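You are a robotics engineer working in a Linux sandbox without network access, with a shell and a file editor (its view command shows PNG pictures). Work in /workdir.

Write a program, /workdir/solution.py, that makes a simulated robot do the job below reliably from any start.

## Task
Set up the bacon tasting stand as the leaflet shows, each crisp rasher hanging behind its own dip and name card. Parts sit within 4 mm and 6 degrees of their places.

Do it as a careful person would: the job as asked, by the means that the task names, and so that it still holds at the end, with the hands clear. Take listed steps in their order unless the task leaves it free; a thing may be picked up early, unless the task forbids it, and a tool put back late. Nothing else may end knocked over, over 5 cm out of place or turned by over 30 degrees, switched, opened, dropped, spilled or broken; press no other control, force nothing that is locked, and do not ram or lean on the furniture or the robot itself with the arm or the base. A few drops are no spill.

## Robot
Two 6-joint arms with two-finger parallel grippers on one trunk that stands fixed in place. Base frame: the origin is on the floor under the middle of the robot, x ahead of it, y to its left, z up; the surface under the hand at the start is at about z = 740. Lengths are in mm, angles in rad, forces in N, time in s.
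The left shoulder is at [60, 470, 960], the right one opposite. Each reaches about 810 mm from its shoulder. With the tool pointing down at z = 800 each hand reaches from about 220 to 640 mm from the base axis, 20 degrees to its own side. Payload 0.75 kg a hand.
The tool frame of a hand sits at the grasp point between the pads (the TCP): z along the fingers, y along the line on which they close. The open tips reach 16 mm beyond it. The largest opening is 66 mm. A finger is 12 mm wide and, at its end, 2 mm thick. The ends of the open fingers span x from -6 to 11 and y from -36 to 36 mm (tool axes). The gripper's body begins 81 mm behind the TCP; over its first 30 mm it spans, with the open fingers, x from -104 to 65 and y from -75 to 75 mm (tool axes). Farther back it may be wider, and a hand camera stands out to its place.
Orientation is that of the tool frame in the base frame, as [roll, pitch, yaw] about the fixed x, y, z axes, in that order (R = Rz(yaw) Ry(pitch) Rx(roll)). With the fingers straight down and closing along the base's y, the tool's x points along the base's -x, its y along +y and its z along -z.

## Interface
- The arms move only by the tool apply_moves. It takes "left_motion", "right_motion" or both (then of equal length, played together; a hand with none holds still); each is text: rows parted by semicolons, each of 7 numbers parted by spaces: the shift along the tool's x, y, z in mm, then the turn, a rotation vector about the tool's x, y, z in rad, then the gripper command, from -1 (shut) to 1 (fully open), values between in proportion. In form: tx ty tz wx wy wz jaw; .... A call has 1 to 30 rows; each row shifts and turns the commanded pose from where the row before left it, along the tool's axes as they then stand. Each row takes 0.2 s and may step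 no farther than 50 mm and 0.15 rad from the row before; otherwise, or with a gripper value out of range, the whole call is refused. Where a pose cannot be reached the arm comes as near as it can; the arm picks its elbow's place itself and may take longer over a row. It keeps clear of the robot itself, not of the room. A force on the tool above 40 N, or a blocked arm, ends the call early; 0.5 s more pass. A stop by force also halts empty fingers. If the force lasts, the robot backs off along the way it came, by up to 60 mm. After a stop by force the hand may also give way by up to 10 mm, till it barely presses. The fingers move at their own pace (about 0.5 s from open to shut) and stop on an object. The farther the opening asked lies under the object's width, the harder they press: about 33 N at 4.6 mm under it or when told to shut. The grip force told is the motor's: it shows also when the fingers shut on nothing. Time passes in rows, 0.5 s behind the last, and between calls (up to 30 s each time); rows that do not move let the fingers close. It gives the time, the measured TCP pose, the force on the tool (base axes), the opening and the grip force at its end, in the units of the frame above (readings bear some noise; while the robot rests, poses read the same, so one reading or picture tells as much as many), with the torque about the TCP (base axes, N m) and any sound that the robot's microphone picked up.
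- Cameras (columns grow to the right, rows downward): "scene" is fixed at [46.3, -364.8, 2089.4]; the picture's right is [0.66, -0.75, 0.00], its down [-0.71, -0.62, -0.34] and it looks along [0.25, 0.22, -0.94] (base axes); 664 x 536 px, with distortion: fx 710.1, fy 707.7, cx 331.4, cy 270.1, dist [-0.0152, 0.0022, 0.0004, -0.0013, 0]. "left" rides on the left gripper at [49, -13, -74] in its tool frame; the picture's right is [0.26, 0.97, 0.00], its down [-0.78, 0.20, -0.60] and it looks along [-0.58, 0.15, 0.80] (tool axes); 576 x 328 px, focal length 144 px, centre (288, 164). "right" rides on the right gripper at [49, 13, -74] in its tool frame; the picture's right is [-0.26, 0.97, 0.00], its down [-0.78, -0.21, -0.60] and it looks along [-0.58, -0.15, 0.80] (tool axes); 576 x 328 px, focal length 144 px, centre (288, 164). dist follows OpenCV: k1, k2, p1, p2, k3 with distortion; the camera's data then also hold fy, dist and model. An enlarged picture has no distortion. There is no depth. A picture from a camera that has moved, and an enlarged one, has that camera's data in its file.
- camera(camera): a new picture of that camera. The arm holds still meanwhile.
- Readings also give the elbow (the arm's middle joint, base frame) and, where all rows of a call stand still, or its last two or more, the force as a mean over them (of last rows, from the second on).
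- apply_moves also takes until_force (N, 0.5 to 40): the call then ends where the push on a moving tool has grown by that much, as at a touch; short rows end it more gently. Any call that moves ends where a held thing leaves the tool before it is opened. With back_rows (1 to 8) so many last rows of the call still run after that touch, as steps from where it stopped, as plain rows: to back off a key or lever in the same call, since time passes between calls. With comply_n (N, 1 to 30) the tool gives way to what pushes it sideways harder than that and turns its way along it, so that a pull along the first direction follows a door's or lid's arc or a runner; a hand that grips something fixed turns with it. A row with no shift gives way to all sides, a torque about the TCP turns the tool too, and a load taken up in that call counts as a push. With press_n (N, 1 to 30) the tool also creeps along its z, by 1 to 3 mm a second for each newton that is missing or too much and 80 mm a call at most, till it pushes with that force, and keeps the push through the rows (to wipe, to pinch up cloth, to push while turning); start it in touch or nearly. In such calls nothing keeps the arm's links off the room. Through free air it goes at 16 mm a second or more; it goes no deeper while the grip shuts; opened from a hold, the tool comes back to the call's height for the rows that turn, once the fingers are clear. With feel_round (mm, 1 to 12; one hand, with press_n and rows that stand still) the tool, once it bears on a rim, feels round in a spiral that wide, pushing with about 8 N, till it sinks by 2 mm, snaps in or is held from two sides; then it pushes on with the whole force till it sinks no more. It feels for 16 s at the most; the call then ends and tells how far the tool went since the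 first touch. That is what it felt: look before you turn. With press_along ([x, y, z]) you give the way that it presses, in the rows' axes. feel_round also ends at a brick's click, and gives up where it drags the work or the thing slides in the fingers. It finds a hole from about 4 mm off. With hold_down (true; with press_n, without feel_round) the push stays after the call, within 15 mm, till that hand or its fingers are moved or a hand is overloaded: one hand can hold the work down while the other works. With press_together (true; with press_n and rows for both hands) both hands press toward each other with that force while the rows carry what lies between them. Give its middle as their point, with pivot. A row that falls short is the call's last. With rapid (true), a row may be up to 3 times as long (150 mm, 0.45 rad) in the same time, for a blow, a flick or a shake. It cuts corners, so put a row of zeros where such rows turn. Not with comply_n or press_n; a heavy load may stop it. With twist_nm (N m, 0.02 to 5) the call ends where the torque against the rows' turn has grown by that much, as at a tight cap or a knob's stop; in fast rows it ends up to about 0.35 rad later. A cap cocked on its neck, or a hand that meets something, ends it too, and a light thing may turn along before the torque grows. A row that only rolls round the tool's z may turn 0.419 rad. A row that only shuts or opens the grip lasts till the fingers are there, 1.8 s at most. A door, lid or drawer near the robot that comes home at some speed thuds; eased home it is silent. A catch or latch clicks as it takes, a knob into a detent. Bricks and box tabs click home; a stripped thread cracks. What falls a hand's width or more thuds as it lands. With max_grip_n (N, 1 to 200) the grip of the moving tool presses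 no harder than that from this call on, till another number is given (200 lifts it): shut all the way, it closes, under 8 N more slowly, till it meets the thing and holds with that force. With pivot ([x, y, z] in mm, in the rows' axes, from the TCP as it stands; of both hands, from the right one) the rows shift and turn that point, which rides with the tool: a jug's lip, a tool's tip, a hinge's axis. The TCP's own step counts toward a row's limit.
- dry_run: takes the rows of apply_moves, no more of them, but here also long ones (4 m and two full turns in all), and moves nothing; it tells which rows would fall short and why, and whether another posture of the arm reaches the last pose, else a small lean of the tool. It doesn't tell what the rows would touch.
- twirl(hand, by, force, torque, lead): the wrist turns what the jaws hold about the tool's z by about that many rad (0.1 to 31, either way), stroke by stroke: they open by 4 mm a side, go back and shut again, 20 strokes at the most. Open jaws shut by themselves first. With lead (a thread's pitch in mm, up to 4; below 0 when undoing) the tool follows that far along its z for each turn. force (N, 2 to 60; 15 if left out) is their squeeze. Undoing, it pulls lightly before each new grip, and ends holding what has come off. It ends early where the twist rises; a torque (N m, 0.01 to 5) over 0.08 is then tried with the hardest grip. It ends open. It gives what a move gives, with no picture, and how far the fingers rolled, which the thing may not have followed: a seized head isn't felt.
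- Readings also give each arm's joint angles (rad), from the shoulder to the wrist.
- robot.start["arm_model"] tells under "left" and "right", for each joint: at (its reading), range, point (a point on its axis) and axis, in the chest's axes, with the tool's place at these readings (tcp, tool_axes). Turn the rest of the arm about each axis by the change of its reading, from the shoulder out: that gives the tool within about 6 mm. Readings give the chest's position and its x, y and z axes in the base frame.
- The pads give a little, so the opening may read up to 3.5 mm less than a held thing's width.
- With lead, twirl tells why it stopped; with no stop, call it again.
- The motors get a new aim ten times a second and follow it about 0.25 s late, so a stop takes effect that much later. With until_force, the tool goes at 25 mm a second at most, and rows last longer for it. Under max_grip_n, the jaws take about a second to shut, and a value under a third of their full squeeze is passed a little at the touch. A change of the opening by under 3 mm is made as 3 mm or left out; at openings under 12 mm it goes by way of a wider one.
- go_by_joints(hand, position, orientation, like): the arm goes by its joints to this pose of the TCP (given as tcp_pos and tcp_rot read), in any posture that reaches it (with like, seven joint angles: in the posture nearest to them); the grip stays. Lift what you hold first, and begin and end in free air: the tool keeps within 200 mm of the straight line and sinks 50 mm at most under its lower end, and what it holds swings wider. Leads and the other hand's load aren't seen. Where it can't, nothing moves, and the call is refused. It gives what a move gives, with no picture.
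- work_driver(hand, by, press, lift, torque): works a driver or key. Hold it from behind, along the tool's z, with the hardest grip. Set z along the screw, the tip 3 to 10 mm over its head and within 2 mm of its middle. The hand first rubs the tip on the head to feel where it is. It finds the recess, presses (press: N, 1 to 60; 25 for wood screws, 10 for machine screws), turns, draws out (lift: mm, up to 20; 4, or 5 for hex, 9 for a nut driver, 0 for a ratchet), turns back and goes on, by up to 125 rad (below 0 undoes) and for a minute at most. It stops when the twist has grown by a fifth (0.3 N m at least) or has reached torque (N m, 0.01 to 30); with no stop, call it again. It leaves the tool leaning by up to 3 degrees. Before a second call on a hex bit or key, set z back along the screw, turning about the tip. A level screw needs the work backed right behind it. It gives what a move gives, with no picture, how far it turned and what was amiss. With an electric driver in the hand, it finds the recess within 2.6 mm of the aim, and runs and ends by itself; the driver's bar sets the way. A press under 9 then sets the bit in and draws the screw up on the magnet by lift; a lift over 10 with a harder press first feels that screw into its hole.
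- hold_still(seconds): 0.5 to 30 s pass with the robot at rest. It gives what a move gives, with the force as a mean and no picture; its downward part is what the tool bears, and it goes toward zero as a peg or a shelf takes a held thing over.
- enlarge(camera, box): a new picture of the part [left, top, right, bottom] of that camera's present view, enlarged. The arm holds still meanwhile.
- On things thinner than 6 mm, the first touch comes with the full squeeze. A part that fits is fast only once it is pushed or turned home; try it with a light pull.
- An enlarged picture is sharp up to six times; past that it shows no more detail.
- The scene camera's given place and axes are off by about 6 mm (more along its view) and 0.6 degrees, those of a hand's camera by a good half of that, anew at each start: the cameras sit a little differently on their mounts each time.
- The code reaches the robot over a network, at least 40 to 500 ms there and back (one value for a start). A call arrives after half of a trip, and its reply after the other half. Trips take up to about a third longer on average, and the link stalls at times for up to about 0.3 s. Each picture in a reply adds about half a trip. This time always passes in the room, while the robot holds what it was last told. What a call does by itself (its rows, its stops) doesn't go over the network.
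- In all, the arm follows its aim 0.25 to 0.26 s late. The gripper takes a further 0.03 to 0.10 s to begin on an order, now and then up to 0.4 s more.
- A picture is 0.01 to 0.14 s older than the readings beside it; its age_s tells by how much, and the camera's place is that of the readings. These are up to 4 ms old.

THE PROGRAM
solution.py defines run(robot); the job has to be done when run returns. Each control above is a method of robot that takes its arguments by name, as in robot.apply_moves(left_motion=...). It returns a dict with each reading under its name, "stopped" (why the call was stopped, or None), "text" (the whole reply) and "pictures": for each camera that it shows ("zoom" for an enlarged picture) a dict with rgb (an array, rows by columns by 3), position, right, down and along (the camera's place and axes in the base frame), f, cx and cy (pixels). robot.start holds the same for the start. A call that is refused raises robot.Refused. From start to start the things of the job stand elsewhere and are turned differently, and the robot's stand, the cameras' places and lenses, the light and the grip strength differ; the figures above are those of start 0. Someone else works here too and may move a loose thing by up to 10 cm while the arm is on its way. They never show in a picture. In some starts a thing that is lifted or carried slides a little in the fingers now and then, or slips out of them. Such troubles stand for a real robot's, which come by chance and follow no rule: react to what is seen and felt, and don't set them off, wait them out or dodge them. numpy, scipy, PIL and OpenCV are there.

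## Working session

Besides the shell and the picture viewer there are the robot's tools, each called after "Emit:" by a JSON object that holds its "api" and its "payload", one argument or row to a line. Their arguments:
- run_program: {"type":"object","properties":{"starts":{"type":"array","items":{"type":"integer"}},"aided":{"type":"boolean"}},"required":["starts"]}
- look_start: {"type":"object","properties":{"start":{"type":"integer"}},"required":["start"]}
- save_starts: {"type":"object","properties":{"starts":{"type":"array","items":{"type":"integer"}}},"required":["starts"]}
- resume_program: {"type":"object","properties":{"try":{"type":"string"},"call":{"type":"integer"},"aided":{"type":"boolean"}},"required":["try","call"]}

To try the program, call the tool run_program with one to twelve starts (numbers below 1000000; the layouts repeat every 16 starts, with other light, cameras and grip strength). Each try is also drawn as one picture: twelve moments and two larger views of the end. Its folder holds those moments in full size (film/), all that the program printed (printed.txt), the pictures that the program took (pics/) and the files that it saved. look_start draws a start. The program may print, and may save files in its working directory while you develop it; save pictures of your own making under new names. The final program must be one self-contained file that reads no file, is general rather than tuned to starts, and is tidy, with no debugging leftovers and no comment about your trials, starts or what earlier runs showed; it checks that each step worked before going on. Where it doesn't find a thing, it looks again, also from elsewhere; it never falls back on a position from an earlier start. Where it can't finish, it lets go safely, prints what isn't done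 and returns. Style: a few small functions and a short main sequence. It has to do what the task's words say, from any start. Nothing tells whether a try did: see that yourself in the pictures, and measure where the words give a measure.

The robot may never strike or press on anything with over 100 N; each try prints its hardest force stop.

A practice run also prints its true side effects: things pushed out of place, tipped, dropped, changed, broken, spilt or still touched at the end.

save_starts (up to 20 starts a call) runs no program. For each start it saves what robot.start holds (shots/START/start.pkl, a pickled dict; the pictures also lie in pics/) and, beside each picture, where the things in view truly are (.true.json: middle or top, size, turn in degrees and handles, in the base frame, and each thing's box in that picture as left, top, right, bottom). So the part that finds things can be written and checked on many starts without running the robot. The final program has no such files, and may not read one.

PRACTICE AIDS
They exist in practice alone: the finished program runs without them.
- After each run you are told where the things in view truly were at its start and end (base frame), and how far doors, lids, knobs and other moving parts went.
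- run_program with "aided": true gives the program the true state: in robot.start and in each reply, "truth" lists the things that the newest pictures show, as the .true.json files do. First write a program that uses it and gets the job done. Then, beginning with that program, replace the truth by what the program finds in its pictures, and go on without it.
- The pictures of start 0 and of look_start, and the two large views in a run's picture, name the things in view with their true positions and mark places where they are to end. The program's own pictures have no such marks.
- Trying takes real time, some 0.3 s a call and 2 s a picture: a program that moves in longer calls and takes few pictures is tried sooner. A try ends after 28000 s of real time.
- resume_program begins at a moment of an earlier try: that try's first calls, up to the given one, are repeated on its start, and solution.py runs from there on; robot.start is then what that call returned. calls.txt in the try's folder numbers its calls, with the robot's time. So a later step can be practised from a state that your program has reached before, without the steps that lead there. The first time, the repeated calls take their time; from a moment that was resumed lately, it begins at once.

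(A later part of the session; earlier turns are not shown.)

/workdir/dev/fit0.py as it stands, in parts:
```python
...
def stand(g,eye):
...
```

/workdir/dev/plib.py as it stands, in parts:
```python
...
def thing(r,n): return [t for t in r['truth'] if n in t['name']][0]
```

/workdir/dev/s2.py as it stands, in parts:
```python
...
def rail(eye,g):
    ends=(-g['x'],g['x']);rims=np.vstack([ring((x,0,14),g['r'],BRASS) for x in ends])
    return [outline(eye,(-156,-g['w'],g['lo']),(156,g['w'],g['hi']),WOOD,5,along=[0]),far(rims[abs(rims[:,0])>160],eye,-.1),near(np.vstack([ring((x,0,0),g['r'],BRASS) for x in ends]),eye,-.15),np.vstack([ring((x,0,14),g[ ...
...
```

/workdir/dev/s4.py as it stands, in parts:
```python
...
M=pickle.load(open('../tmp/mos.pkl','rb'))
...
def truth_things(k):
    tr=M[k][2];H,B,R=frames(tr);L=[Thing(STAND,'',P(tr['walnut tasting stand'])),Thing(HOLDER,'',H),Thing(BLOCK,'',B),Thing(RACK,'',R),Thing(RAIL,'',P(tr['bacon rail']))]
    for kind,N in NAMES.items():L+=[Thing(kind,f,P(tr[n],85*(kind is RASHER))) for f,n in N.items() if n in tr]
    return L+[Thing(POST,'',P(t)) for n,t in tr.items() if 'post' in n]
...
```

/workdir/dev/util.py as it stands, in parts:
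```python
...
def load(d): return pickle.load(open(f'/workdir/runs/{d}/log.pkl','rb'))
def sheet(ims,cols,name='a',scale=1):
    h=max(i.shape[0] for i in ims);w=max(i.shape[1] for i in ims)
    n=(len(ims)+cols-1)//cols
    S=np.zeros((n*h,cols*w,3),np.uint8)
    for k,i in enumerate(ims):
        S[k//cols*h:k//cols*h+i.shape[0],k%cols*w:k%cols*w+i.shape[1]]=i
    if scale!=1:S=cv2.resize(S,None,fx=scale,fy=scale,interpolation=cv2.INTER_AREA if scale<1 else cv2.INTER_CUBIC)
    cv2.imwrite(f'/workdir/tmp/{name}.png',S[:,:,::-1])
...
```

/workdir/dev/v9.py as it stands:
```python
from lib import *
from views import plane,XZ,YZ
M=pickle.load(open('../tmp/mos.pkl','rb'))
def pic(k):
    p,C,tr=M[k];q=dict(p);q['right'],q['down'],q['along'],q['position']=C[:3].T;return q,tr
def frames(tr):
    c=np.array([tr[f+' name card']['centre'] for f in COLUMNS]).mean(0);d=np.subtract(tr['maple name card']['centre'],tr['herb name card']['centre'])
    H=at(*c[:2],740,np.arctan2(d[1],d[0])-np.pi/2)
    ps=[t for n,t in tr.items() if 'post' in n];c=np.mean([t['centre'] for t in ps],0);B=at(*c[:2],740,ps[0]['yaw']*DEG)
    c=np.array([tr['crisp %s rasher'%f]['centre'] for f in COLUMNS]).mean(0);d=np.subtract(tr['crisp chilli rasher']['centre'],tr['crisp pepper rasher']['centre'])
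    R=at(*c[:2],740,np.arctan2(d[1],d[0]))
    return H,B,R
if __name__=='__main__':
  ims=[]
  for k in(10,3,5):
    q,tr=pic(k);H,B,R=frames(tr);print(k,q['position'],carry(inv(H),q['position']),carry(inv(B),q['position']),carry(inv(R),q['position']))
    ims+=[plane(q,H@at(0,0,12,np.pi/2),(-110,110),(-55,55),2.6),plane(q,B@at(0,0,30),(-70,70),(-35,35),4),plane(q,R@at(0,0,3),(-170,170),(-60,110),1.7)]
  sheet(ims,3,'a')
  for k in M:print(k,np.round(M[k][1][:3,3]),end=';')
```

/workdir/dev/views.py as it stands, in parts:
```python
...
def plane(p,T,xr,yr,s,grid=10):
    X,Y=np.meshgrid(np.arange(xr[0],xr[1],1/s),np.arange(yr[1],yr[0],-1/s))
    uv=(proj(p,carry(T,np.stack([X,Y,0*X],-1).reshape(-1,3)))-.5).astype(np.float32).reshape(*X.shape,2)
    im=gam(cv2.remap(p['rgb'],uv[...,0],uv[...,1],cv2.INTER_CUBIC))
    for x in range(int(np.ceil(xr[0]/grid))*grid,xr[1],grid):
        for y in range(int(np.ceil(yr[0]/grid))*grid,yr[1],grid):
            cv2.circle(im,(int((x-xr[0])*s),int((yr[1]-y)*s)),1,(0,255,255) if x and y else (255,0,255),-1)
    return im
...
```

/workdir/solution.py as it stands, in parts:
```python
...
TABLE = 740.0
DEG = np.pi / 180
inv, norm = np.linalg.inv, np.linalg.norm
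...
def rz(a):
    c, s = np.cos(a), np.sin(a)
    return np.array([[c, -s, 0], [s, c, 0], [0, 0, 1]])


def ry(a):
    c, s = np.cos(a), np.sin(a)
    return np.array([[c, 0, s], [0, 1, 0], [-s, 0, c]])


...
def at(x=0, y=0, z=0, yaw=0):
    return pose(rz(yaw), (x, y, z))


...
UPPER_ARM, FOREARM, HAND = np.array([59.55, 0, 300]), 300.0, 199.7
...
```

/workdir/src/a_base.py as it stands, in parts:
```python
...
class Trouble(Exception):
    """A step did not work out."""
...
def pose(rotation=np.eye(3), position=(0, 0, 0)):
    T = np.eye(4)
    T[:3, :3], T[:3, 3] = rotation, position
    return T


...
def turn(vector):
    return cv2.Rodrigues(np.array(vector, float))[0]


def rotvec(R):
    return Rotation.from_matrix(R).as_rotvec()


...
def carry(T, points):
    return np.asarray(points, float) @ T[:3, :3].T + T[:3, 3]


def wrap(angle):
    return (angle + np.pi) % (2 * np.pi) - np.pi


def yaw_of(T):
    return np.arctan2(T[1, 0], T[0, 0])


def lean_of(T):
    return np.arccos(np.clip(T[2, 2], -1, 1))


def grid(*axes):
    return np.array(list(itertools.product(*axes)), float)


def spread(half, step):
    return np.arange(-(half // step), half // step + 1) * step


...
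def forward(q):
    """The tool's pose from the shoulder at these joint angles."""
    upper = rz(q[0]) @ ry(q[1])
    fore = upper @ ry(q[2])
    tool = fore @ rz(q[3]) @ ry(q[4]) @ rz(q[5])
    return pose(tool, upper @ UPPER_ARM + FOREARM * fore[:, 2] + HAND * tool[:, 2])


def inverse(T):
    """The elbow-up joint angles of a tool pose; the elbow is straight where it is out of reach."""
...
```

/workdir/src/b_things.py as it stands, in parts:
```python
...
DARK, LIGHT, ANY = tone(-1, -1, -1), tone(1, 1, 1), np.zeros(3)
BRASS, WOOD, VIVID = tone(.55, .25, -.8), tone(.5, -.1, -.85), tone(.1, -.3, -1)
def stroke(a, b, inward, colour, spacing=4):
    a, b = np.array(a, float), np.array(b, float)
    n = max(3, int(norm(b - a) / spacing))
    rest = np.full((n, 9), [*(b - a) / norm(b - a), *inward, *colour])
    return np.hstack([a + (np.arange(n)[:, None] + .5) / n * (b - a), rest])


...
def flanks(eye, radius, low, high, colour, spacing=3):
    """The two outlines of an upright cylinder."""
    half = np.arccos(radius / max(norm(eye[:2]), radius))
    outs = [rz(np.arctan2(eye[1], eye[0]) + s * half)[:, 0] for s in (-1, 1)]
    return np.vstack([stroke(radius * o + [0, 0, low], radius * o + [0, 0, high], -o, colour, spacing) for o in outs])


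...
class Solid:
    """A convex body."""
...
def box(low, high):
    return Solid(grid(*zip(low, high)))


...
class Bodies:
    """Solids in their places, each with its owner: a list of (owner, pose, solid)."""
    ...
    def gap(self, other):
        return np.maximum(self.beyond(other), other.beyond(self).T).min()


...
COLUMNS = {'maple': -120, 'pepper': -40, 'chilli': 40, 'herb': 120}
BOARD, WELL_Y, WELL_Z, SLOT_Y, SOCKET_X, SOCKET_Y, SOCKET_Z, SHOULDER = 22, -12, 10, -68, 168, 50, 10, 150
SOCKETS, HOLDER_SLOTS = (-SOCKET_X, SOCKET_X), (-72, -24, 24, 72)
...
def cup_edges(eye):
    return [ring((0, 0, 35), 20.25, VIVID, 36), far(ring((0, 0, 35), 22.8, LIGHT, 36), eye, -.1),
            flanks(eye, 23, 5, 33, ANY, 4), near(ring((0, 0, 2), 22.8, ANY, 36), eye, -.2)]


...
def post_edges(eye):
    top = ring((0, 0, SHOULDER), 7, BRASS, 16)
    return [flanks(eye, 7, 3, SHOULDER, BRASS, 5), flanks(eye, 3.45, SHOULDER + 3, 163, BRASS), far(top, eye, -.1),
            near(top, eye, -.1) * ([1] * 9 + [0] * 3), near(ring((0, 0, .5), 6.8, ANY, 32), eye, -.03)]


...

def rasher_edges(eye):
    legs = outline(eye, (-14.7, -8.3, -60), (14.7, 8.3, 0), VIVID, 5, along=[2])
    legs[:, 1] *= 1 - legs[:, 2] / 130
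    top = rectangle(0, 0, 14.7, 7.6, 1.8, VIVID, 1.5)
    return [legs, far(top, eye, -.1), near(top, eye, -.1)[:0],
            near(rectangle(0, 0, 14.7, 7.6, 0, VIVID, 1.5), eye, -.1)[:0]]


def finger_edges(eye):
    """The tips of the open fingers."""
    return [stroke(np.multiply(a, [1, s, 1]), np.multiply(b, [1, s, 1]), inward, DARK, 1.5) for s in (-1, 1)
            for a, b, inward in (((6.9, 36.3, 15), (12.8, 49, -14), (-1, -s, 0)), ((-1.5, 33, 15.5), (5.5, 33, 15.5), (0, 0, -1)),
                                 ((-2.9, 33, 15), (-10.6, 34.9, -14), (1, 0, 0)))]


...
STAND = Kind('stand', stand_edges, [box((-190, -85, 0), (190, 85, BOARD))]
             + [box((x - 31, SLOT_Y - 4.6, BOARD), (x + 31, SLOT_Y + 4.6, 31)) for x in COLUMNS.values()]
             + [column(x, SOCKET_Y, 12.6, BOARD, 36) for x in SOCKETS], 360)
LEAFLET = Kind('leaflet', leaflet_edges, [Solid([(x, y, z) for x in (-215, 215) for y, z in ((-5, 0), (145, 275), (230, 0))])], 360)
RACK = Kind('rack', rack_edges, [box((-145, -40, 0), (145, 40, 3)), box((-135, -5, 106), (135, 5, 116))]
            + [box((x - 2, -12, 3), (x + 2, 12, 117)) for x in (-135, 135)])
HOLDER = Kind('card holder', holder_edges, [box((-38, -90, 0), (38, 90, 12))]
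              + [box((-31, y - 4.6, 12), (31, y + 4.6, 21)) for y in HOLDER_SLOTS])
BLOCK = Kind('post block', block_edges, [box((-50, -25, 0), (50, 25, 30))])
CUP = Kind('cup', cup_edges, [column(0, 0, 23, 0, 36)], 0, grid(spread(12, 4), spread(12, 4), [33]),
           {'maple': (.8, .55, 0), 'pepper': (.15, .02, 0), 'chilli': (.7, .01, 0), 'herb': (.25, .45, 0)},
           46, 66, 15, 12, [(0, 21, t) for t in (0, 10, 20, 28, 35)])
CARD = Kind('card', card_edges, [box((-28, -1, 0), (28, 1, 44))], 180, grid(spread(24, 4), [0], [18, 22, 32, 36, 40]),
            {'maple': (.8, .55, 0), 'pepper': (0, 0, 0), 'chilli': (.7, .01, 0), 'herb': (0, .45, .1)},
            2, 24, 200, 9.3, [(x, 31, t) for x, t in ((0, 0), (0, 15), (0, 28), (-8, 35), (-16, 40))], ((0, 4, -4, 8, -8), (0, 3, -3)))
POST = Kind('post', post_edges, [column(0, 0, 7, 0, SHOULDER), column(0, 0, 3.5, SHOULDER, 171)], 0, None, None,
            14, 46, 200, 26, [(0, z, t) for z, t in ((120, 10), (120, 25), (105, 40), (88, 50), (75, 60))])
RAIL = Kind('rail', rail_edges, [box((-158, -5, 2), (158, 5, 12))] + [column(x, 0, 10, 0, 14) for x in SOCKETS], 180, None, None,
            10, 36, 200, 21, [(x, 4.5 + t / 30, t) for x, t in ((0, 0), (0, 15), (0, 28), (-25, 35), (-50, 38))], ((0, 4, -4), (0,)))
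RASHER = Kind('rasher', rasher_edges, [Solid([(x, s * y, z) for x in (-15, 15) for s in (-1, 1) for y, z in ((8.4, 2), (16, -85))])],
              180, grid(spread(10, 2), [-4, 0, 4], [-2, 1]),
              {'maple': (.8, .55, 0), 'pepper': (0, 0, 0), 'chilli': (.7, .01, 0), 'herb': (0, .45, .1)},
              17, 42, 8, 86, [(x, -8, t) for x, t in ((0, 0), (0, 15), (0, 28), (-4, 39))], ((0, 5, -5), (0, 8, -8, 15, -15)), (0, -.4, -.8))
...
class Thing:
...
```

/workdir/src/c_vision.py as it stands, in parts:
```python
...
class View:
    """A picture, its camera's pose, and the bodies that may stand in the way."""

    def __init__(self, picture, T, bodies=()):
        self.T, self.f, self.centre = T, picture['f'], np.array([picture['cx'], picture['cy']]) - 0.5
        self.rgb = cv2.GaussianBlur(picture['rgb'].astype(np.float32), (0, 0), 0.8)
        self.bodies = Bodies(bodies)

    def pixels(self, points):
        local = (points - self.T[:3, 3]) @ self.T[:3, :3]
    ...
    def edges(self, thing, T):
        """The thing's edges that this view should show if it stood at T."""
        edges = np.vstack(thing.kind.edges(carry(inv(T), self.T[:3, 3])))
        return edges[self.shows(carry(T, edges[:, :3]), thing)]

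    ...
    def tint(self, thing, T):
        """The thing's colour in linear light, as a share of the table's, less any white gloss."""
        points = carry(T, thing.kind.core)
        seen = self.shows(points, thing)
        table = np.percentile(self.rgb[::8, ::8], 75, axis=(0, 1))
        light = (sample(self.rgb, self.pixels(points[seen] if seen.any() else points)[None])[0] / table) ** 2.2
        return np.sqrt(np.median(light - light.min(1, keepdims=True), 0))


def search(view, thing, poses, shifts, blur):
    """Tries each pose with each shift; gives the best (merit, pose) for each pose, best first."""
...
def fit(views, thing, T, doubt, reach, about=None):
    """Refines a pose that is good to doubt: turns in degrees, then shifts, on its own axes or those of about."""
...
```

View /workdir/tmp/a.png

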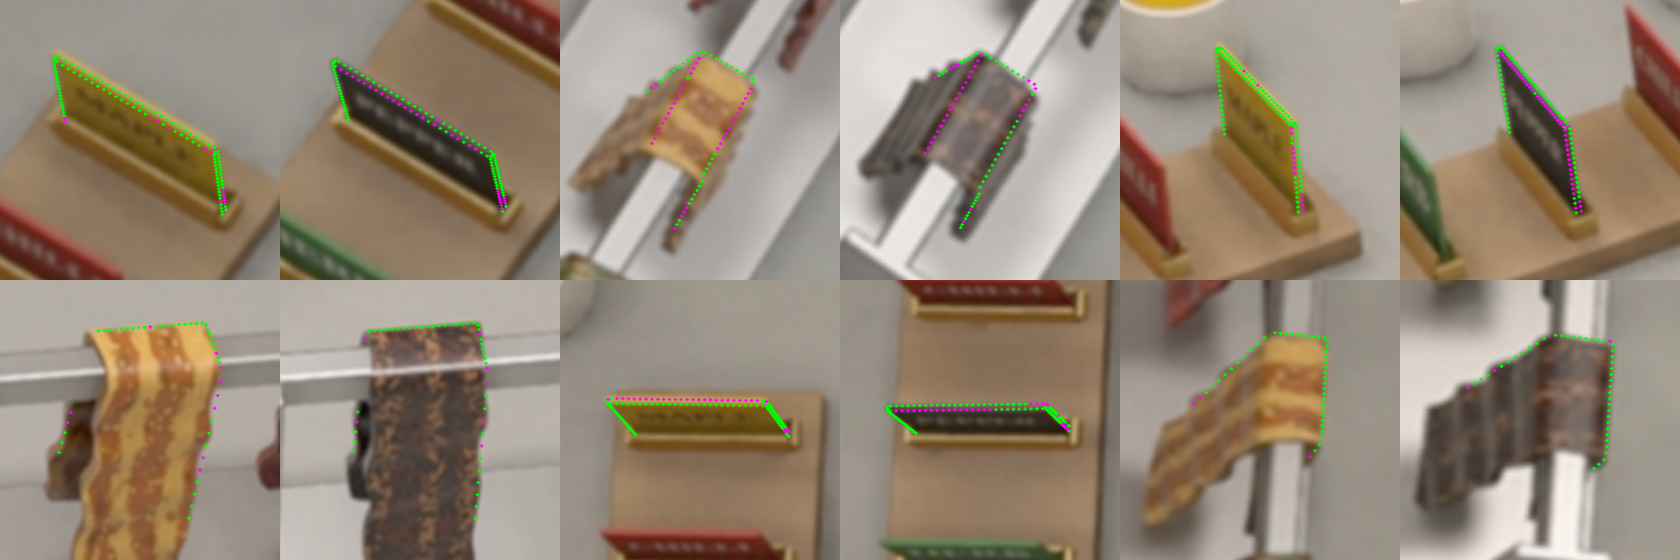

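```bash
cd /workdir && python - <<'E'
import re
s=open('src/b_things.py').read()
i=s.index('def rasher_edges');j=s.index('def finger_edges')
s=s[:i]+'''def rasher_edges(eye):
    end = np.sign(eye[0])
    found = [stroke((-14.7 * end, -6, 1.8), (-14.7 * end, 6, 1.8), (end, 0, 0), VIVID, 1.2),
             stroke((14.7 * end, -5, 0), (14.7 * end, 5, 0), (-end, 0, 1), VIVID, 1.2)]
    for s in (-1, 1):
        if s * eye[1] > 8.3 - eye[2] / 15:
            found += [stroke((x, s * 8.3, -3), (x, s * 11, -45), (-x, 0, 0), VIVID, 5) for x in (-14.7, 14.7)]
        else:
            found += [stroke((-13, s * 7.8, 1), (13, s * 7.8, 1), (0, -s, -1), VIVID, 2.5),
                      stroke((14.7 * end, s * 8.3, -3), (14.7 * end, s * 10, -30), (-end, -s, 0), ANY, 5)]
    return found


'''+s[j:]
s=s.replace('''    half = np.arccos(radius / max(norm(eye[:2]), radius))
''','''    half, spacing = np.arccos(radius / max(norm(eye[:2]), radius)), spacing * norm(eye - [0, 0, high]) / (norm(eye[:2]) + 1)
''').replace("flanks(eye, 23, 5, 33, ANY, 4)","flanks(eye, 23, 5, 33, ANY, 2)").replace("flanks(eye, 7, 3, SHOULDER, BRASS, 5), flanks(eye, 3.45, SHOULDER + 3, 163, BRASS)","flanks(eye, 7, 3, SHOULDER, BRASS, 2.5), flanks(eye, 3.45, SHOULDER + 3, 163, BRASS, 2)")
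pal=["{'maple': (1.25, .96), 'pepper': (.31, .1), 'chilli': (.78, .05), 'herb': (.5, .77)}","{'maple': (.59, .42), 'pepper': (.12, .08), 'chilli': (.45, .08), 'herb': (.1, .3)}","{'maple': (1.09, .63), 'pepper': (.29, .07), 'chilli': (.86, .14), 'herb': (.56, .48)}"]
s=re.sub(r"\{'maple': \(\.8.*?\}",lambda m:pal.pop(0),s)
open('src/b_things.py','w').write(s)
s=open('src/c_vision.py').read()
s=s.replace("keepdims=True), 0))\n","keepdims=True), 0))[:2]\n").replace("The thing's colour in linear light, as a share of the table's, less any white gloss.","How red and how green the thing is, measured by the table's brightness and less any white gloss.")
open('src/c_vision.py','w').write(s)
E
cat > src/d_arm.py <<'E'


# ---------------------------------------------------------------- the arms

DOWN, TIP = np.diag([-1.0, 1.0, -1.0]), np.array([2.0, 0, 16])
LOWER = np.array([-2.9, -1.6, 0.55, -2.2, 0.27, -2.85])
UPPER = np.array([2.9, 1.12, 2.85, 2.2, 2.1, 2.85])
TRAIL_NOISE = np.array([1.2, 1.5, 1.5, 3, 4, 4]) * 1e-3
FINGER = Solid([(TIP[0] + s * half, y, z) for half, ys, z in ((5.3, (0, 2.5), 16), (24, (4, 33), -50)) for s in (-1, 1) for y in ys])
KNUCKLE = box((-26, 4, -85), (30, 42, -46))
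HAND_BODY = [box((-44, -78, -132), (32, 78, -79)), box((-107, -31, -138), (0, 31, -78)),
             box((0, -30, -112), (67, 30, -64)), box((-48, -48, -250), (48, 48, -130))]
FOREARM_BODY = box((-45, -45, -FOREARM), (45, 45, 0))


def matrix_of(picture):
    axes = np.stack([picture['right'], picture['down'], picture['along']], 1)
    return pose(Rotation.from_matrix(axes).as_matrix(), picture['position'])


def line(A, B, step=20.0):
    """The poses on the straight way from A to B."""
    shift, spin = B[:3, 3] - A[:3, 3], rotvec(A[:3, :3].T @ B[:3, :3])
    n = int(max(norm(shift) / step, norm(spin) / 0.12)) + 1
    return [pose(A[:3, :3] @ turn(spin * t), A[:3, 3] + shift * t) for t in np.arange(1, n + 1) / n]


def fingers(T, gap):
    mirrors = [T @ np.diag([1, s, 1, 1]) @ at(0, gap / 2) for s in (-1, 1)]
    return [('hand', U, solid) for U in mirrors for solid in (FINGER, KNUCKLE)]


def enlarge(robot, camera, view, points, most=6):
    """A picture of that part of a camera's whole view which holds the points."""
    size = np.array(view.rgb.shape[1::-1])
    pixels = np.clip(view.pixels(points), 0, size)
    span = size * np.clip(np.max((np.ptp(pixels, axis=0) + 12) / size), 1 / most, 1)
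    corner = np.clip((pixels.min(0) + pixels.max(0) - span) / 2, 0, size - span)
    return robot.enlarge(camera=camera, box=[int(v) for v in (*corner, *corner + span)])['pictures']['zoom']


class Arm:
    """One arm. It corrects for its joints' zero errors, and learns how far each joint trails its
    command: by a sag, plus a play whose sign is that of the joint's last motion."""

    def __init__(self, robot, side):
        self.robot, self.side, self.sign = robot, side, 1 if side == 'left' else -1
        self.shoulder = np.array([60.0, 470 * self.sign, 960])
        self.zeros, self.opening, self.load, self.held = np.zeros(6), 66.0, None, None
        self.lag = np.array([[0, -5, 0, 0, 0, 0], [5, 14, 8.5, 6, 3, 6]]).T * 1e-3
        self.lag_doubt = np.tile(np.diag([4e-3, 2e-3]) ** 2, (6, 1, 1))
        self.read(robot.start)
        self.command, self.lens = self.tool, robot.start['pictures'][side]
        self.mount = self.given_mount = inv(self.tool) @ matrix_of(self.lens)
        self.parked = self.unpolar([self.sign * np.pi / 2, 300, 120, 0, 0, 0])

    def read(self, reply):
        """Takes in a reply. The coarse joint readings are refined by the finer pose reading."""
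        back = inv(pose(Rotation.from_euler('xyz', reply[self.side + '_tcp_rot']).as_matrix(), reply[self.side + '_tcp_pos']))
        coarse = np.delete(reply[self.side + '_joint angles'], 2) * np.where([1, 0, 0, 1, 0, 1], -self.sign, 1)

        def misfit(q):
            error = back @ self.pose_at(q)
            return np.r_[(q - coarse) / 6e-4, rotvec(error[:3, :3]) / 1e-3, error[:3, 3] / 0.08]
        self.q, self.gap = least_squares(misfit, coarse, max_nfev=3).x, reply[self.side + '_finger_gap']
        if self.load:
            self.load.T = self.tool @ self.held

    def pose_at(self, q):
        return at(*self.shoulder) @ forward(q)

    def angles_at(self, T):
        return inverse(at(*-self.shoulder) @ T)

    @property
    def tool(self):
        return self.pose_at(self.q + self.zeros)

    def strain(self, T):
        """How far (rad) the joints lie beyond their comfortable range at this pose; below 0 within it."""
        q = self.angles_at(T) - self.zeros
        return max((LOWER - q).max(), (q - UPPER).max())

    def within_reach(self, T):
        """The pose, drawn towards the shoulder as far as need be."""
        wrist = T[:3, 3] - HAND * T[:3, 2] - self.shoulder
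        excess = max(0, 1 - np.sqrt(max(585 ** 2 - wrist[2] ** 2, 0)) / norm(wrist[:2]))
        return at(*-excess * wrist[:2]) @ T

    def bodies(self, T, gap):
        q = self.angles_at(T)
        forearm = pose(rz(q[0]) @ ry(q[1] + q[2]), T[:3, 3] - HAND * T[:3, 2])
        return fingers(T, gap) + [('hand', T, solid) for solid in HAND_BODY] + [('hand', forearm, FOREARM_BODY)]

    def rows_to(self, q, step=45):
        """The rows that take the command to these joint readings."""
        rows = []
        for T in line(self.command, self.pose_at(q), step):
            move, self.command = inv(self.command) @ T, T
            rows.append(' '.join('%.6f' % v for v in (*move[:3, 3], *rotvec(move[:3, :3]), self.opening / 33 - 1)))
        return rows

    def send(self, rows, **options):
        for i in range(0, len(rows), 30):
            reply = self.robot.apply_moves(**{self.side + '_motion': ';'.join(rows[i:i + 30])}, **options)
            self.read(reply)
            if reply['stopped']:
                self.command, self.lag_doubt[:, 0, 0] = self.pose_at(self.q), 1e-4
                raise Trouble('the %s arm was stopped: %s' % (self.side, reply['stopped']))

    def follow(self, poses, learn=True):
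        """Moves through the poses and then slackens, so that friction holds the joints still."""
        rows, start, last, way = [], self.q, self.q, np.zeros(6)
        for T in poses:
            q = self.angles_at(T) - self.zeros
            moving = abs(q - last) > 5e-4
            way, last = np.where(moving, np.sign(q - last), way), np.where(moving, q, last)
            aim = q + self.lag[:, 0] + way * self.lag[:, 1]
            rows += self.rows_to(aim)
        for slack in np.linspace(0, 1, 4):
            rows += self.rows_to(aim - slack * way * self.lag[:, 1])
        self.send(rows)
        if learn:
            self.learn(aim - self.q, way, min(norm(q - start), 1))

    def learn(self, trailing, way, distance):
        self.lag_doubt += np.diag([5e-4 + 4e-3 * distance, 1e-4 + 5e-4 * distance]) ** 2
        for j in np.flatnonzero(way):
            h, P = np.array([1, way[j]]), self.lag_doubt[j]
            gain = P @ h / (h @ P @ h + TRAIL_NOISE[j] ** 2)
            self.lag[j] += gain * (trailing[j] - h @ self.lag[j])
            self.lag_doubt[j] = P - np.outer(gain, h @ P)

    def move(self, T, step=12.0, learn=True):
        self.follow(line(self.tool, T, step), learn)

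    def miss(self, T, point=TIP):
        """How far a point that rides with the tool lies from where pose T would put it."""
        return carry(self.tool, point) - carry(T, point)

    def settle(self, T, within, point=TIP):
        for _ in range(4):
            if norm(self.miss(T, point) * [1, 1, .6]) < within:
                return
            self.move(T, 4)

    def grip(self, opening, force=200):
        self.opening = opening
        self.send(self.rows_to(self.angles_at(self.command)) * 4, max_grip_n=force)

    def polar(self, T):
        """A pose as swing, radius and height about the shoulder, heading from the swing, and lean."""
        x, y, z = T[:3, 3] - self.shoulder
        swing, upright = np.arctan2(y, x), T[:3, :3] @ DOWN
        heading = np.arctan2(upright[1, 0] - upright[0, 1], upright[0, 0] + upright[1, 1])
        return np.r_[swing, np.hypot(x, y), z, wrap(heading - swing), rotvec(rz(-heading) @ upright)[:2]]

    def unpolar(self, p):
        return pose(rz(p[0] + p[3]) @ turn([*p[4:], 0]) @ DOWN, self.shoulder + rz(p[0]) @ [p[1], 0, p[2]])

    def arc(self, A, B):
        """The poses on the way round the shoulder from A to B, eased at both ends."""
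        a, b = self.polar(A), self.polar(B)
        n = int(np.max(abs(b - a) * [max(a[1], b[1]) / 28, 1 / 28, 1 / 28, 10, 10, 10])) + 2
        t = np.arange(1, n + 1) / n
        return [self.within_reach(self.unpolar(a + (b - a) * s)) for s in t - np.sin(2 * np.pi * t) / 16]

    def snap(self, points=None, most=6):
        """A picture from the hand's camera, enlarged about the points; it also renews the joint readings."""
        whole = View(self.lens, self.tool @ self.mount)
        picture = enlarge(self.robot, self.side, whole, points, 1 if points is None else most) if points is not None \
            else self.robot.camera(camera=self.side)['pictures'][self.side]
        self.q = self.angles_at(matrix_of(picture) @ inv(self.given_mount))
        return picture
E
cat > src/e_world.py <<'E'


# ---------------------------------------------------------------- the table and what is on it

TABLE_TOP = [('table', np.eye(4), box((100, -1200, 0), (1400, 1200, TABLE)))]
RESTING, SEATED = (.4, .4, 3, 6, 6, 1), (1.5, 1.5, 1.5, 2.5, 2.5, 1)
RAIL_Z = SOCKET_Z + SHOULDER


class World:
    def __init__(self, robot):
        self.robot, self.arms = robot, [Arm(robot, 'left'), Arm(robot, 'right')]
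        self.scene_lens = robot.start['pictures']['scene']
        self.scene_pose = matrix_of(self.scene_lens)
        self.fixtures = [Thing(kind) for kind in (STAND, LEAFLET, RACK, HOLDER, BLOCK)]
        self.stand, _, self.rack, self.holder, self.block = self.fixtures
        self.rail = Thing(RAIL, goal=at(0, SOCKET_Y, RAIL_Z))

        def flavoured(kind, y, z):
            return [Thing(kind, flavour, goal=at(x, y, z)) for flavour, x in COLUMNS.items()]
        self.steps = [flavoured(CUP, WELL_Y, WELL_Z), flavoured(CARD, SLOT_Y, BOARD),
                      [Thing(POST, label, goal=at(x, SOCKET_Y, SOCKET_Z)) for label, x in zip(('first', 'second'), SOCKETS)],
                      [self.rail], flavoured(RASHER, SOCKET_Y, RAIL_Z + 12)]
        self.parts = sum(self.steps, [])
        self.things = self.fixtures + self.parts

    def bodies(self, *but):
        return [body for thing in self.things if thing.T is not None and thing not in but for body in thing.bodies()]

    def obstacles(self, *but):
        return Bodies(self.bodies(*but) + TABLE_TOP)

    def shift(self, thing, T):
        """Gives a thing a new pose; what it bears goes along."""
        for other in self.parts:
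            if other.support is thing and other.T is not None and thing.T is not None:
                self.shift(other, T @ inv(thing.T) @ other.T)
        thing.T = T

    def goal_seat(self, part):
        """The part's place as (support, pose on it)."""
        if part.kind is RASHER:
            return self.rail, at(carry(inv(self.rail.T) @ self.stand.T, part.goal[:3, 3])[0], 0, 12)
        return self.stand, part.goal

    def seats(self, kind):
        """All places that are made for this kind of part."""
        stores = {CARD: [(self.holder, at(0, y, 12)) for y in HOLDER_SLOTS], POST: [(self.block, at(x, 0, 4)) for x in (-27, 27)],
                  RASHER: [(self.rack, at(x, 0, 116)) for x in (-93, -31, 31, 93)]}
        ready = self.stand.T is not None and (kind is not RASHER or self.is_placed(self.rail, 8))
        goals = [self.goal_seat(part) for part in self.parts if part.kind is kind and ready]
        return [seat for seat in goals + stores.get(kind, []) if seat[0].T is not None]

    def is_placed(self, part, within=3.0):
        if part.T is None or self.stand.T is None:
            return False
        off, period = inv(self.stand.T @ part.goal) @ part.T, part.kind.period
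        return norm(off[:3, 3]) < within and lean_of(off) < 5 * DEG and (not period or abs(np.sin(yaw_of(off))) < 5 * DEG)

    def look(self, arm, points=None, most=6):
        picture = arm.snap(points, most)
        if arm.load:
            arm.load.T = arm.tool @ arm.held
        return View(picture, arm.tool @ arm.mount, self.bodies() + fingers(arm.tool, arm.gap))

    def overview(self):
        """The scene camera's view, put together from four enlarged quarters."""
        height, width = self.scene_lens['rgb'].shape[:2]
        rgb, first = np.zeros((2 * height, 2 * width, 3), np.uint8), None
        for x, y in grid((0, width), (0, height)).astype(int).tolist():
            tile = self.robot.enlarge(camera='scene', box=[x // 2, y // 2, (x + width) // 2, (y + height) // 2])['pictures']['zoom']
            first = first or tile
            s = first['f'] / tile['f']
            shift = [first[c] - .5 - s * (tile[c] - .5) - corner for c, corner in (('cx', x), ('cy', y))]
            rgb[y:y + height, x:x + width] = cv2.warpAffine(tile['rgb'], np.c_[s * np.eye(2), shift], (width, height),
                                                            flags=cv2.INTER_CUBIC, borderMode=cv2.BORDER_REPLICATE)
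        return View(dict(first, rgb=rgb), self.scene_pose)


def on_table(view, thing, count):
    """Likely poses of a thing anywhere on the table."""
    kind, bodies, view.bodies = thing.kind, view.bodies, Bodies([])
    size = max(norm(solid.corners[:, :2], axis=1).max() for solid in kind.solids)
    blur, tile = (2, 60) if kind is CUP else (3 + size / 100, 200)
    yaws = np.arange(0, kind.period * DEG, 2.2 * blur / size) if kind.period else [0]
    if kind is LEAFLET:
        yaws = spread(.9, 2.2 * blur / size) - np.pi / 2
    tiles = grid(np.arange(170 + tile / 2, 900, tile), spread(700, tile))
    step = tile / np.ceil(tile / (1.8 * blur))
    shifts = grid(spread(tile / 2, step), spread(tile / 2, step), [0])
    ranked = search(view, thing, [at(x, y, TABLE, yaw) for x, y in tiles for yaw in yaws], shifts, blur)
    view.bodies = bodies
    return [T for _, T in ranked[:count]]


def spot(world, view, things, known):
    """Looks in a view for these things, all of one kind, apart from the known ones; gives those found."""
    kind, probe, finds = things[0].kind, Thing(things[0].kind), []

    def consider(T, support, doubt, reach):
        view.bodies = Bodies(fixed + [body for find in finds for body in find[1].bodies()])
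        share, T = fit([view], probe, T, doubt, reach)
        colour = view.tint(probe, T) if kind.palette else None
        others = [body for other in known + [find[1] for find in finds] if other is not support for body in other.bodies()]
        clash = others and kind is not RAIL and Bodies(probe.bodies(T)).gap(Bodies(others)) < -6
        if share > LEAST_SHARE[kind] and not clash and (colour is None or min(norm(colour - c) for c in kind.palette.values()) < .3):
            finds.append((share, Thing(kind, T=T, support=support), colour))
    bodies = view.bodies
    return finds
E
```

```text
(no output)
```

```bash
cd /workdir/dev && cat > v12.py <<'E'
from v9 import *
ims=[]
for k in(10,12,0,13):
    q,tr=pic(k);q['rgb']=gam(q['rgb'],.7)
    ims.append(plane(q,at(0,0,840,-np.pi/2),(-650,650),(-50,300),.66,50))
sheet(ims,2)
E
python v12.py
```

```text
(no output)
```

View /workdir/tmp/a.png

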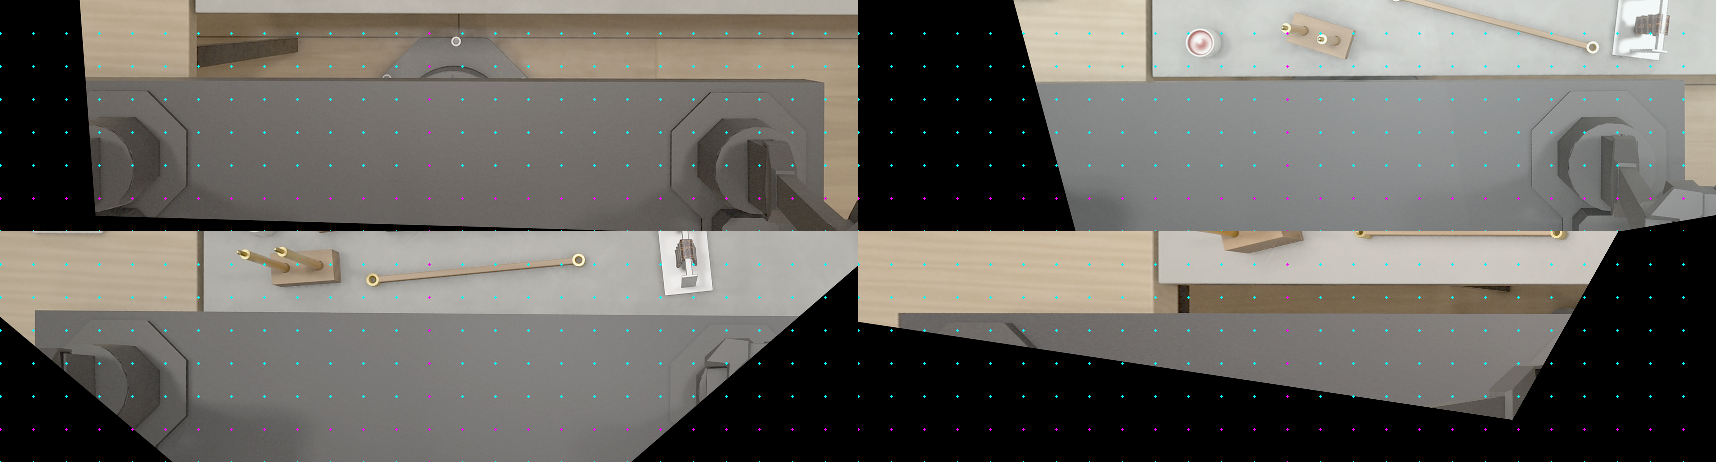

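```bash
cd /workdir && python - <<'E'
s=open('src/e_world.py').read()
s=s[:s.index('def spot(')]
s=s.replace("TABLE_TOP = [('table', np.eye(4), box((100, -1200, 0), (1400, 1200, TABLE)))]","""TABLE_TOP = [('table', np.eye(4), box((100, -1200, 0), (1400, 1200, TABLE)))]
TRUNK = [('trunk', np.eye(4), box((-120, -600, 780), (181, 600, 843)))]""")
s=s.replace("return [body for thing in self.things if thing.T is not None and thing not in but for body in thing.bodies()]","return TRUNK + [body for thing in self.things if thing.T is not None and thing not in but for body in thing.bodies()]")
s=s.replace('''    kind, bodies, view.bodies = thing.kind, view.bodies, Bodies([])
''','''    kind, view.bodies = thing.kind, Bodies([])
''').replace('''    view.bodies = bodies
    return [T for _, T in ranked[:count]]''','''    return [(T, None) for _, T in ranked[:count]]''')
s+='''def sift(world, view, things, places, known):
    """Tries these (pose, support) for things of one kind; gives the finds (share, thing, tint), best first."""
    kind, finds, kept = things[0].kind, [], []
    view.bodies = Bodies(view.hands + world.bodies(*things, *[t for t in world.things if t.kind is kind and t not in known]))
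    for T, support in places:
        share, T = fit([view], things[0], T, SEATED if support else RESTING, 3 if support else 6)
        tint = view.tint(things[0], T) if kind.palette else None
        if share > 0.4 and (tint is None or min(norm(tint - colour) for colour in kind.palette.values()) < 0.3):
            finds.append((share, Thing(kind, T=T, support=support), tint))
    for find in sorted(finds, key=lambda find: -find[0]):
        rivals = [t for t in known + [k[1] for k in kept] if t.kind is kind or not (find[1].support or t.support)]
        if not rivals or Bodies(find[1].bodies()).gap(Bodies([body for t in rivals for body in t.bodies()])) > -(1 if kind is CARD else 5):
            kept.append(find)
    return kept[:len(things)]


def spot(world, view, things, known):
    """Looks in a view for things of one kind, and gives those that it finds their poses and supports."""
    kind = things[0].kind
    places = [(support.T @ seat, support) for support, seat in world.seats(kind)]
    places += [(thing.T, thing.support) for thing in things if thing.T is not None]
    finds = sift(world, view, things, places, known)
    if kind not in (CARD, POST, RASHER) and sum(share > 0.72 for share, _, _ in finds) < len(things):
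        finds = sift(world, view, things, places + on_table(view, things[0], 6 * len(things)), known)
    costs = np.array([[norm(tint - kind.palette[thing.label]) if kind.palette else
                       norm((inv(world.stand.T @ thing.goal) @ find.T)[:3, 3]) ** 2 if kind is POST else 0
                       for _, find, tint in finds] for thing in things])
    found = []
    for i, j in zip(*linear_sum_assignment(costs)):
        if not kind.palette or costs[i, j] < 0.35:
            world.shift(things[i], finds[j][1].T)
            things[i].support = finds[j][1].support
            found.append(things[i])
    return found


def hidden(world, view, thing):
    if thing.T is None:
        return False
    view.bodies = Bodies(view.hands + world.bodies())
    return len(view.edges(thing, thing.T)) < 0.4 * len(np.vstack(thing.kind.edges(carry(inv(thing.T), view.T[:3, 3]))))


def survey(world, views):
    """Finds all things anew. One that the first view cannot show is taken to be where it was."""
    known = []
    for n, view in enumerate(views):
        for kind in dict.fromkeys(thing.kind for thing in world.things):
            known += [t for t in world.things if t.kind is kind and n == 0 and hidden(world, view, t)]
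            wanted = [t for t in world.things if t.kind is kind and t not in known]
            if wanted and (kind is STAND or world.stand.T is not None):
                known += spot(world, view, wanted, known)
        if len(known) == len(world.things):
            return
    for thing in world.things:
        if thing not in known:
            thing.T = None
'''
s=s.replace("return View(picture, arm.tool @ arm.mount, self.bodies() + fingers(arm.tool, arm.gap))","return View(picture, arm.tool @ arm.mount, fingers(arm.tool, arm.gap), self.bodies())")
open('src/e_world.py','w').write(s)
s=open('src/c_vision.py').read()
s=s.replace("def __init__(self, picture, T, bodies=()):","def __init__(self, picture, T, hands=(), bodies=()):").replace("        self.bodies = Bodies(bodies)\n","        self.hands, self.bodies = [*hands], Bodies([*hands, *bodies])\n").replace("and the bodies that may","and the hands and other bodies that may")
open('src/c_vision.py','w').write(s)
E
cd dev && cat > t_survey.py <<'E'
from s4 import *
import sys
class Rob:
    def __init__(s,k):s.start=pickle.load(open(f'../shots/{k}/start.pkl','rb'))
out={}
for k in M:
    if len(sys.argv)>1 and str(k) not in sys.argv[1:]:continue
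    w=World(Rob(k));v=View(M[k][0],matrix_of(M[k][0]));t0=time.time();survey(w,[v]);t1=time.time()-t0
    L=truth_things(k)
    if w.stand.T is None:print(k,'no stand');continue
    D=L[0].T@inv(w.stand.T);msg='stand %.0f '%norm(w.stand.T[:3,3]-L[0].T[:3,3])
    for t in w.things:
        if t.T is None:msg+=' MISSING '+str(t);continue
        c=[norm((D@t.T-u.T)[:3,3]) for u in L if u.kind is t.kind and (u.label==t.label or t.kind is POST)]
        if c and min(c)>8:msg+=' %s off %.0f'%(t,min(c))
    print(k,'%.1fs'%t1,msg,'leaflet',None if w.fixtures[1].T is None else (w.fixtures[1].T[:3,3].round(),round(yaw_of(w.fixtures[1].T)/DEG)),flush=True)
    out[k]=None if w.fixtures[1].T is None else D@w.fixtures[1].T
if len(sys.argv)==1:pickle.dump(out,open('../tmp/leaf.pkl','wb'))
E
python t_survey.py
```

```text
0 no stand
13 34.8s stand 6  MISSING the rack the card holder off 11 the maple cup off 9 the pepper cup off 8 the chilli cup off 9 MISSING the herb cup the maple card off 332 MISSING the pepper card the chilli card off 383 the herb card off 435 MISSING the maple rasher MISSING the pepper rasher MISSING the chilli rasher MISSING the herb rasher leaflet (array([ 609., -133.,  737.]), -84)
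1 37.9s stand 7  the rack off 9 the card holder off 9 the maple card off 218 the pepper card off 408 the chilli card off 40 the herb card off 322 the maple rasher off 10 the pepper rasher off 10 the chilli rasher off 10 the herb rasher off 9 leaflet (array([667., -35., 739.]), -96)
2 32.4s stand 4  MISSING the rack the card holder off 12 the maple cup off 9 the pepper cup off 9 the chilli cup off 10 the maple card off 232 MISSING the pepper card MISSING the chilli card MISSING the herb card MISSING the maple rasher MISSING the pepper rasher MISSING the chilli rasher MISSING the herb rasher leaflet (array([ 693., -154.,  739.]), -86)
3 28.1s stand 722  the rack off 1147 the card holder off 630 the post block off 387 the maple cup off 1043 the pepper cup off 902 the chilli cup off 481 the herb cup off 688 the maple card off 649 the pepper card off 628 the chilli card off 635 MISSING the herb card the first post off 354 MISSING the second post the rail off 928 the maple rasher off 1177 the pepper rasher off 1066 the chilli rasher off 1239 the herb rasher off 1119 leaflet (array([ 667., -146.,  742.]), -83)
4 25.8s stand 5  the rack off 955 the card holder off 8 the maple cup off 8 the pepper cup off 10 the maple card off 220 MISSING the pepper card MISSING the chilli card MISSING the herb card MISSING the maple rasher MISSING the pepper rasher MISSING the chilli rasher MISSING the herb rasher leaflet (array([ 650., -155.,  740.]), -85)
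5 no stand
6 no stand
7 no stand
8 36.0s stand 4  the card holder off 8 MISSING the maple card the pepper card off 427 the chilli card off 252 the herb card off 227 leaflet (array([ 712., -170.,  742.]), -102)
9 no stand
10 32.3s stand 5  the maple card off 407 MISSING the pepper card MISSING the chilli card MISSING the herb card MISSING the second post leaflet (array([748., -44., 742.]), -98)
11 no stand
12 29.7s stand 10  the rack off 1134 the card holder off 14 the maple card off 151 the pepper card off 212 the chilli card off 378 the herb card off 286 MISSING the second post the rail off 782 MISSING the maple rasher MISSING the pepper rasher MISSING the chilli rasher MISSING the herb rasher leaflet (array([ 642., -268.,  740.]), -109)
```

```bash
cd /workdir/dev && cat > t2.py <<'E'
from s4 import *
import sys
LEAF=pickle.load(open('../tmp/leaf.pkl','rb'))
for k in (0,5,3,2,12):
    L=truth_things(k);v=View(M[k][0],M[k][1])
    for t in L[:5]:
        t0=time.time();c=on_table(v,t,200);t1=time.time()-t0
        r=[i for i,(T,_) in enumerate(c) if norm((T-t.T)[:3,3])<15 and abs(np.sin((yaw_of(T)-yaw_of(t.T))*180/t.kind.period))<.1]
        f=[fit([v],t,T,RESTING,6)[0] for T,_ in c[:4]]
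        print(k,t.kind.name,'%.1fs'%t1,r[:3],np.round(f,2),'%.2f'%fit([v],t,c[r[0]][0],RESTING,6)[0] if r else '',c[0][0][:2,3])
    v=View(M[k][0],M[k][1],[],[b for t in L if t.kind is not CARD for b in t.bodies()])
    for T in [L[1].T@at(0,y,12) for y in HOLDER_SLOTS]+[L[0].T@at(x,SLOT_Y,22) for x in COLUMNS.values()]:
        c=Thing(CARD);s,U=fit([v],c,T,SEATED,3);print('  %.2f'%s,v.tint(c,U),end='')
    print()
E
python t2.py
```

```text
0 stand 11.1s [2, 7, 9] [0.29 0.15 0.99 0.15] 0.99 [797.27 690.91]
0 card holder 3.2s [0, 2] [0.67 0.68 0.67 0.2 ] 0.67 [405.71 178.57]
0 post block 3.4s [0] [0.86 0.86 0.85 0.56] 0.86 [257.5 225. ]
0 rack 6.3s [0, 4, 15] [0.75 0.55 0.26 0.22] 0.75 [ 358. -384.]
0 rail 4.3s [0, 10] [0.96 0.29 0.41 0.38] 0.96 [253.33 -50.  ]
  0.70 [0.11 0.31]  0.71 [0.12 0.08]  0.73 [0.48 0.08]  0.68 [0.59 0.42]  0.67 [0.69 0.51]  0.69 [0.72 0.56]  0.76 [0.71 0.55]  0.80 [0.72 0.57]
5 stand 8.4s [0, 1, 3] [0.98 0.98 0.35 0.98] 0.98 [460.91 -72.73]
5 card holder 3.9s [0, 1] [0.7  0.71 0.87 0.51] 0.70 [412.86 192.86]
5 post block 2.6s [0] [0.74 0.68 0.58 0.74] 0.74 [263.75 162.5 ]
5 rack 4.8s [1, 2] [0.29 0.79 0.4  0.31] 0.79 [366. 184.]
5 rail 3.9s [0] [0.94 0.24 0.26 0.39] 0.94 [ 253.33 -141.67]
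  0.59 [0.13 0.29]  0.67 [0.13 0.09]  0.67 [0.47 0.09]  0.66 [0.61 0.43]  0.70 [0.66 0.48]  0.79 [0.56 0.47]  0.75 [0.67 0.52]  0.74 [0.55 0.44]
3 stand 8.4s [4, 11, 16] [0.23 0.37 0.21 0.27] 0.98 [297.27 572.73]
3 card holder 3.2s [0, 1, 2] [0.74 0.74 0.74 0.48] 0.74 [427.14 135.71]
3 post block 2.7s [0] [0.91 0.68 0.91 0.68] 0.91 [270. 200.]
3 rack 4.5s [0, 1, 2] [0.43 0.75 0.35 0.34] 0.43 [ 494. -400.]
3 rail 3.9s [0, 17, 40] [0.98 0.43 0.42 0.26] 0.98 [578.33 -75.  ]
  0.57 [0.1  0.36]  0.73 [0.13 0.09]  0.58 [0.43 0.09]  0.72 [0.8  0.56]  0.86 [0.26 0.17]  0.85 [0.28 0.17]  0.83 [0.26 0.16]  0.49 [0.53 0.45]
2 stand 8.1s [4, 5, 14] [0.06 0.07 0.07 0.21] 0.98 [ 342.73 -590.91]
2 card holder 3.1s [0, 1] [0.65 0.65 0.65 0.08] 0.65 [448.57 207.14]
2 post block 2.6s [0] [0.92 0.4  0.38 0.31] 0.92 [295.   231.25]
2 rack 4.2s [3, 44, 60] [0.22 0.24 0.21 0.79] 0.79 [ 366. -568.]
2 rail 3.9s [0, 8] [0.95 0.41 0.32 0.37] 0.95 [311.67 -75.  ]
  0.59 [0.1  0.27]  0.63 [0.12 0.08]  0.59 [0.4  0.07]  0.67 [0.65 0.45]  0.60 [0.63 0.5 ]  0.65 [0.61 0.53]  0.79 [0.59 0.51]  0.74 [0.6  0.54]
12 stand 7.6s [4, 29, 37] [0.23 0.4  0.33 0.2 ] 0.99 [460.91 581.82]
12 card holder 2.9s [0, 4] [0.74 0.17 0.31 0.38] 0.74 [427.14  35.71]
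12 post block 2.6s [0] [0.92 0.92 0.62 0.61] 0.92 [245.  -37.5]
12 rack 4.5s [] [0.5 0.5 0.5 0.5]  [478. 560.]
12 rail 3.8s [8, 37] [0.41 0.38 0.37 0.41] 0.84 [778.33 250.  ]
  0.61 [0.09 0.33]  0.63 [0.14 0.1 ]  0.73 [0.49 0.09]  0.70 [0.59 0.42]  0.50 [0.38 0.29]  0.77 [0.31 0.21]  0.66 [0.29 0.2 ]  0.64 [0.33 0.23]
```

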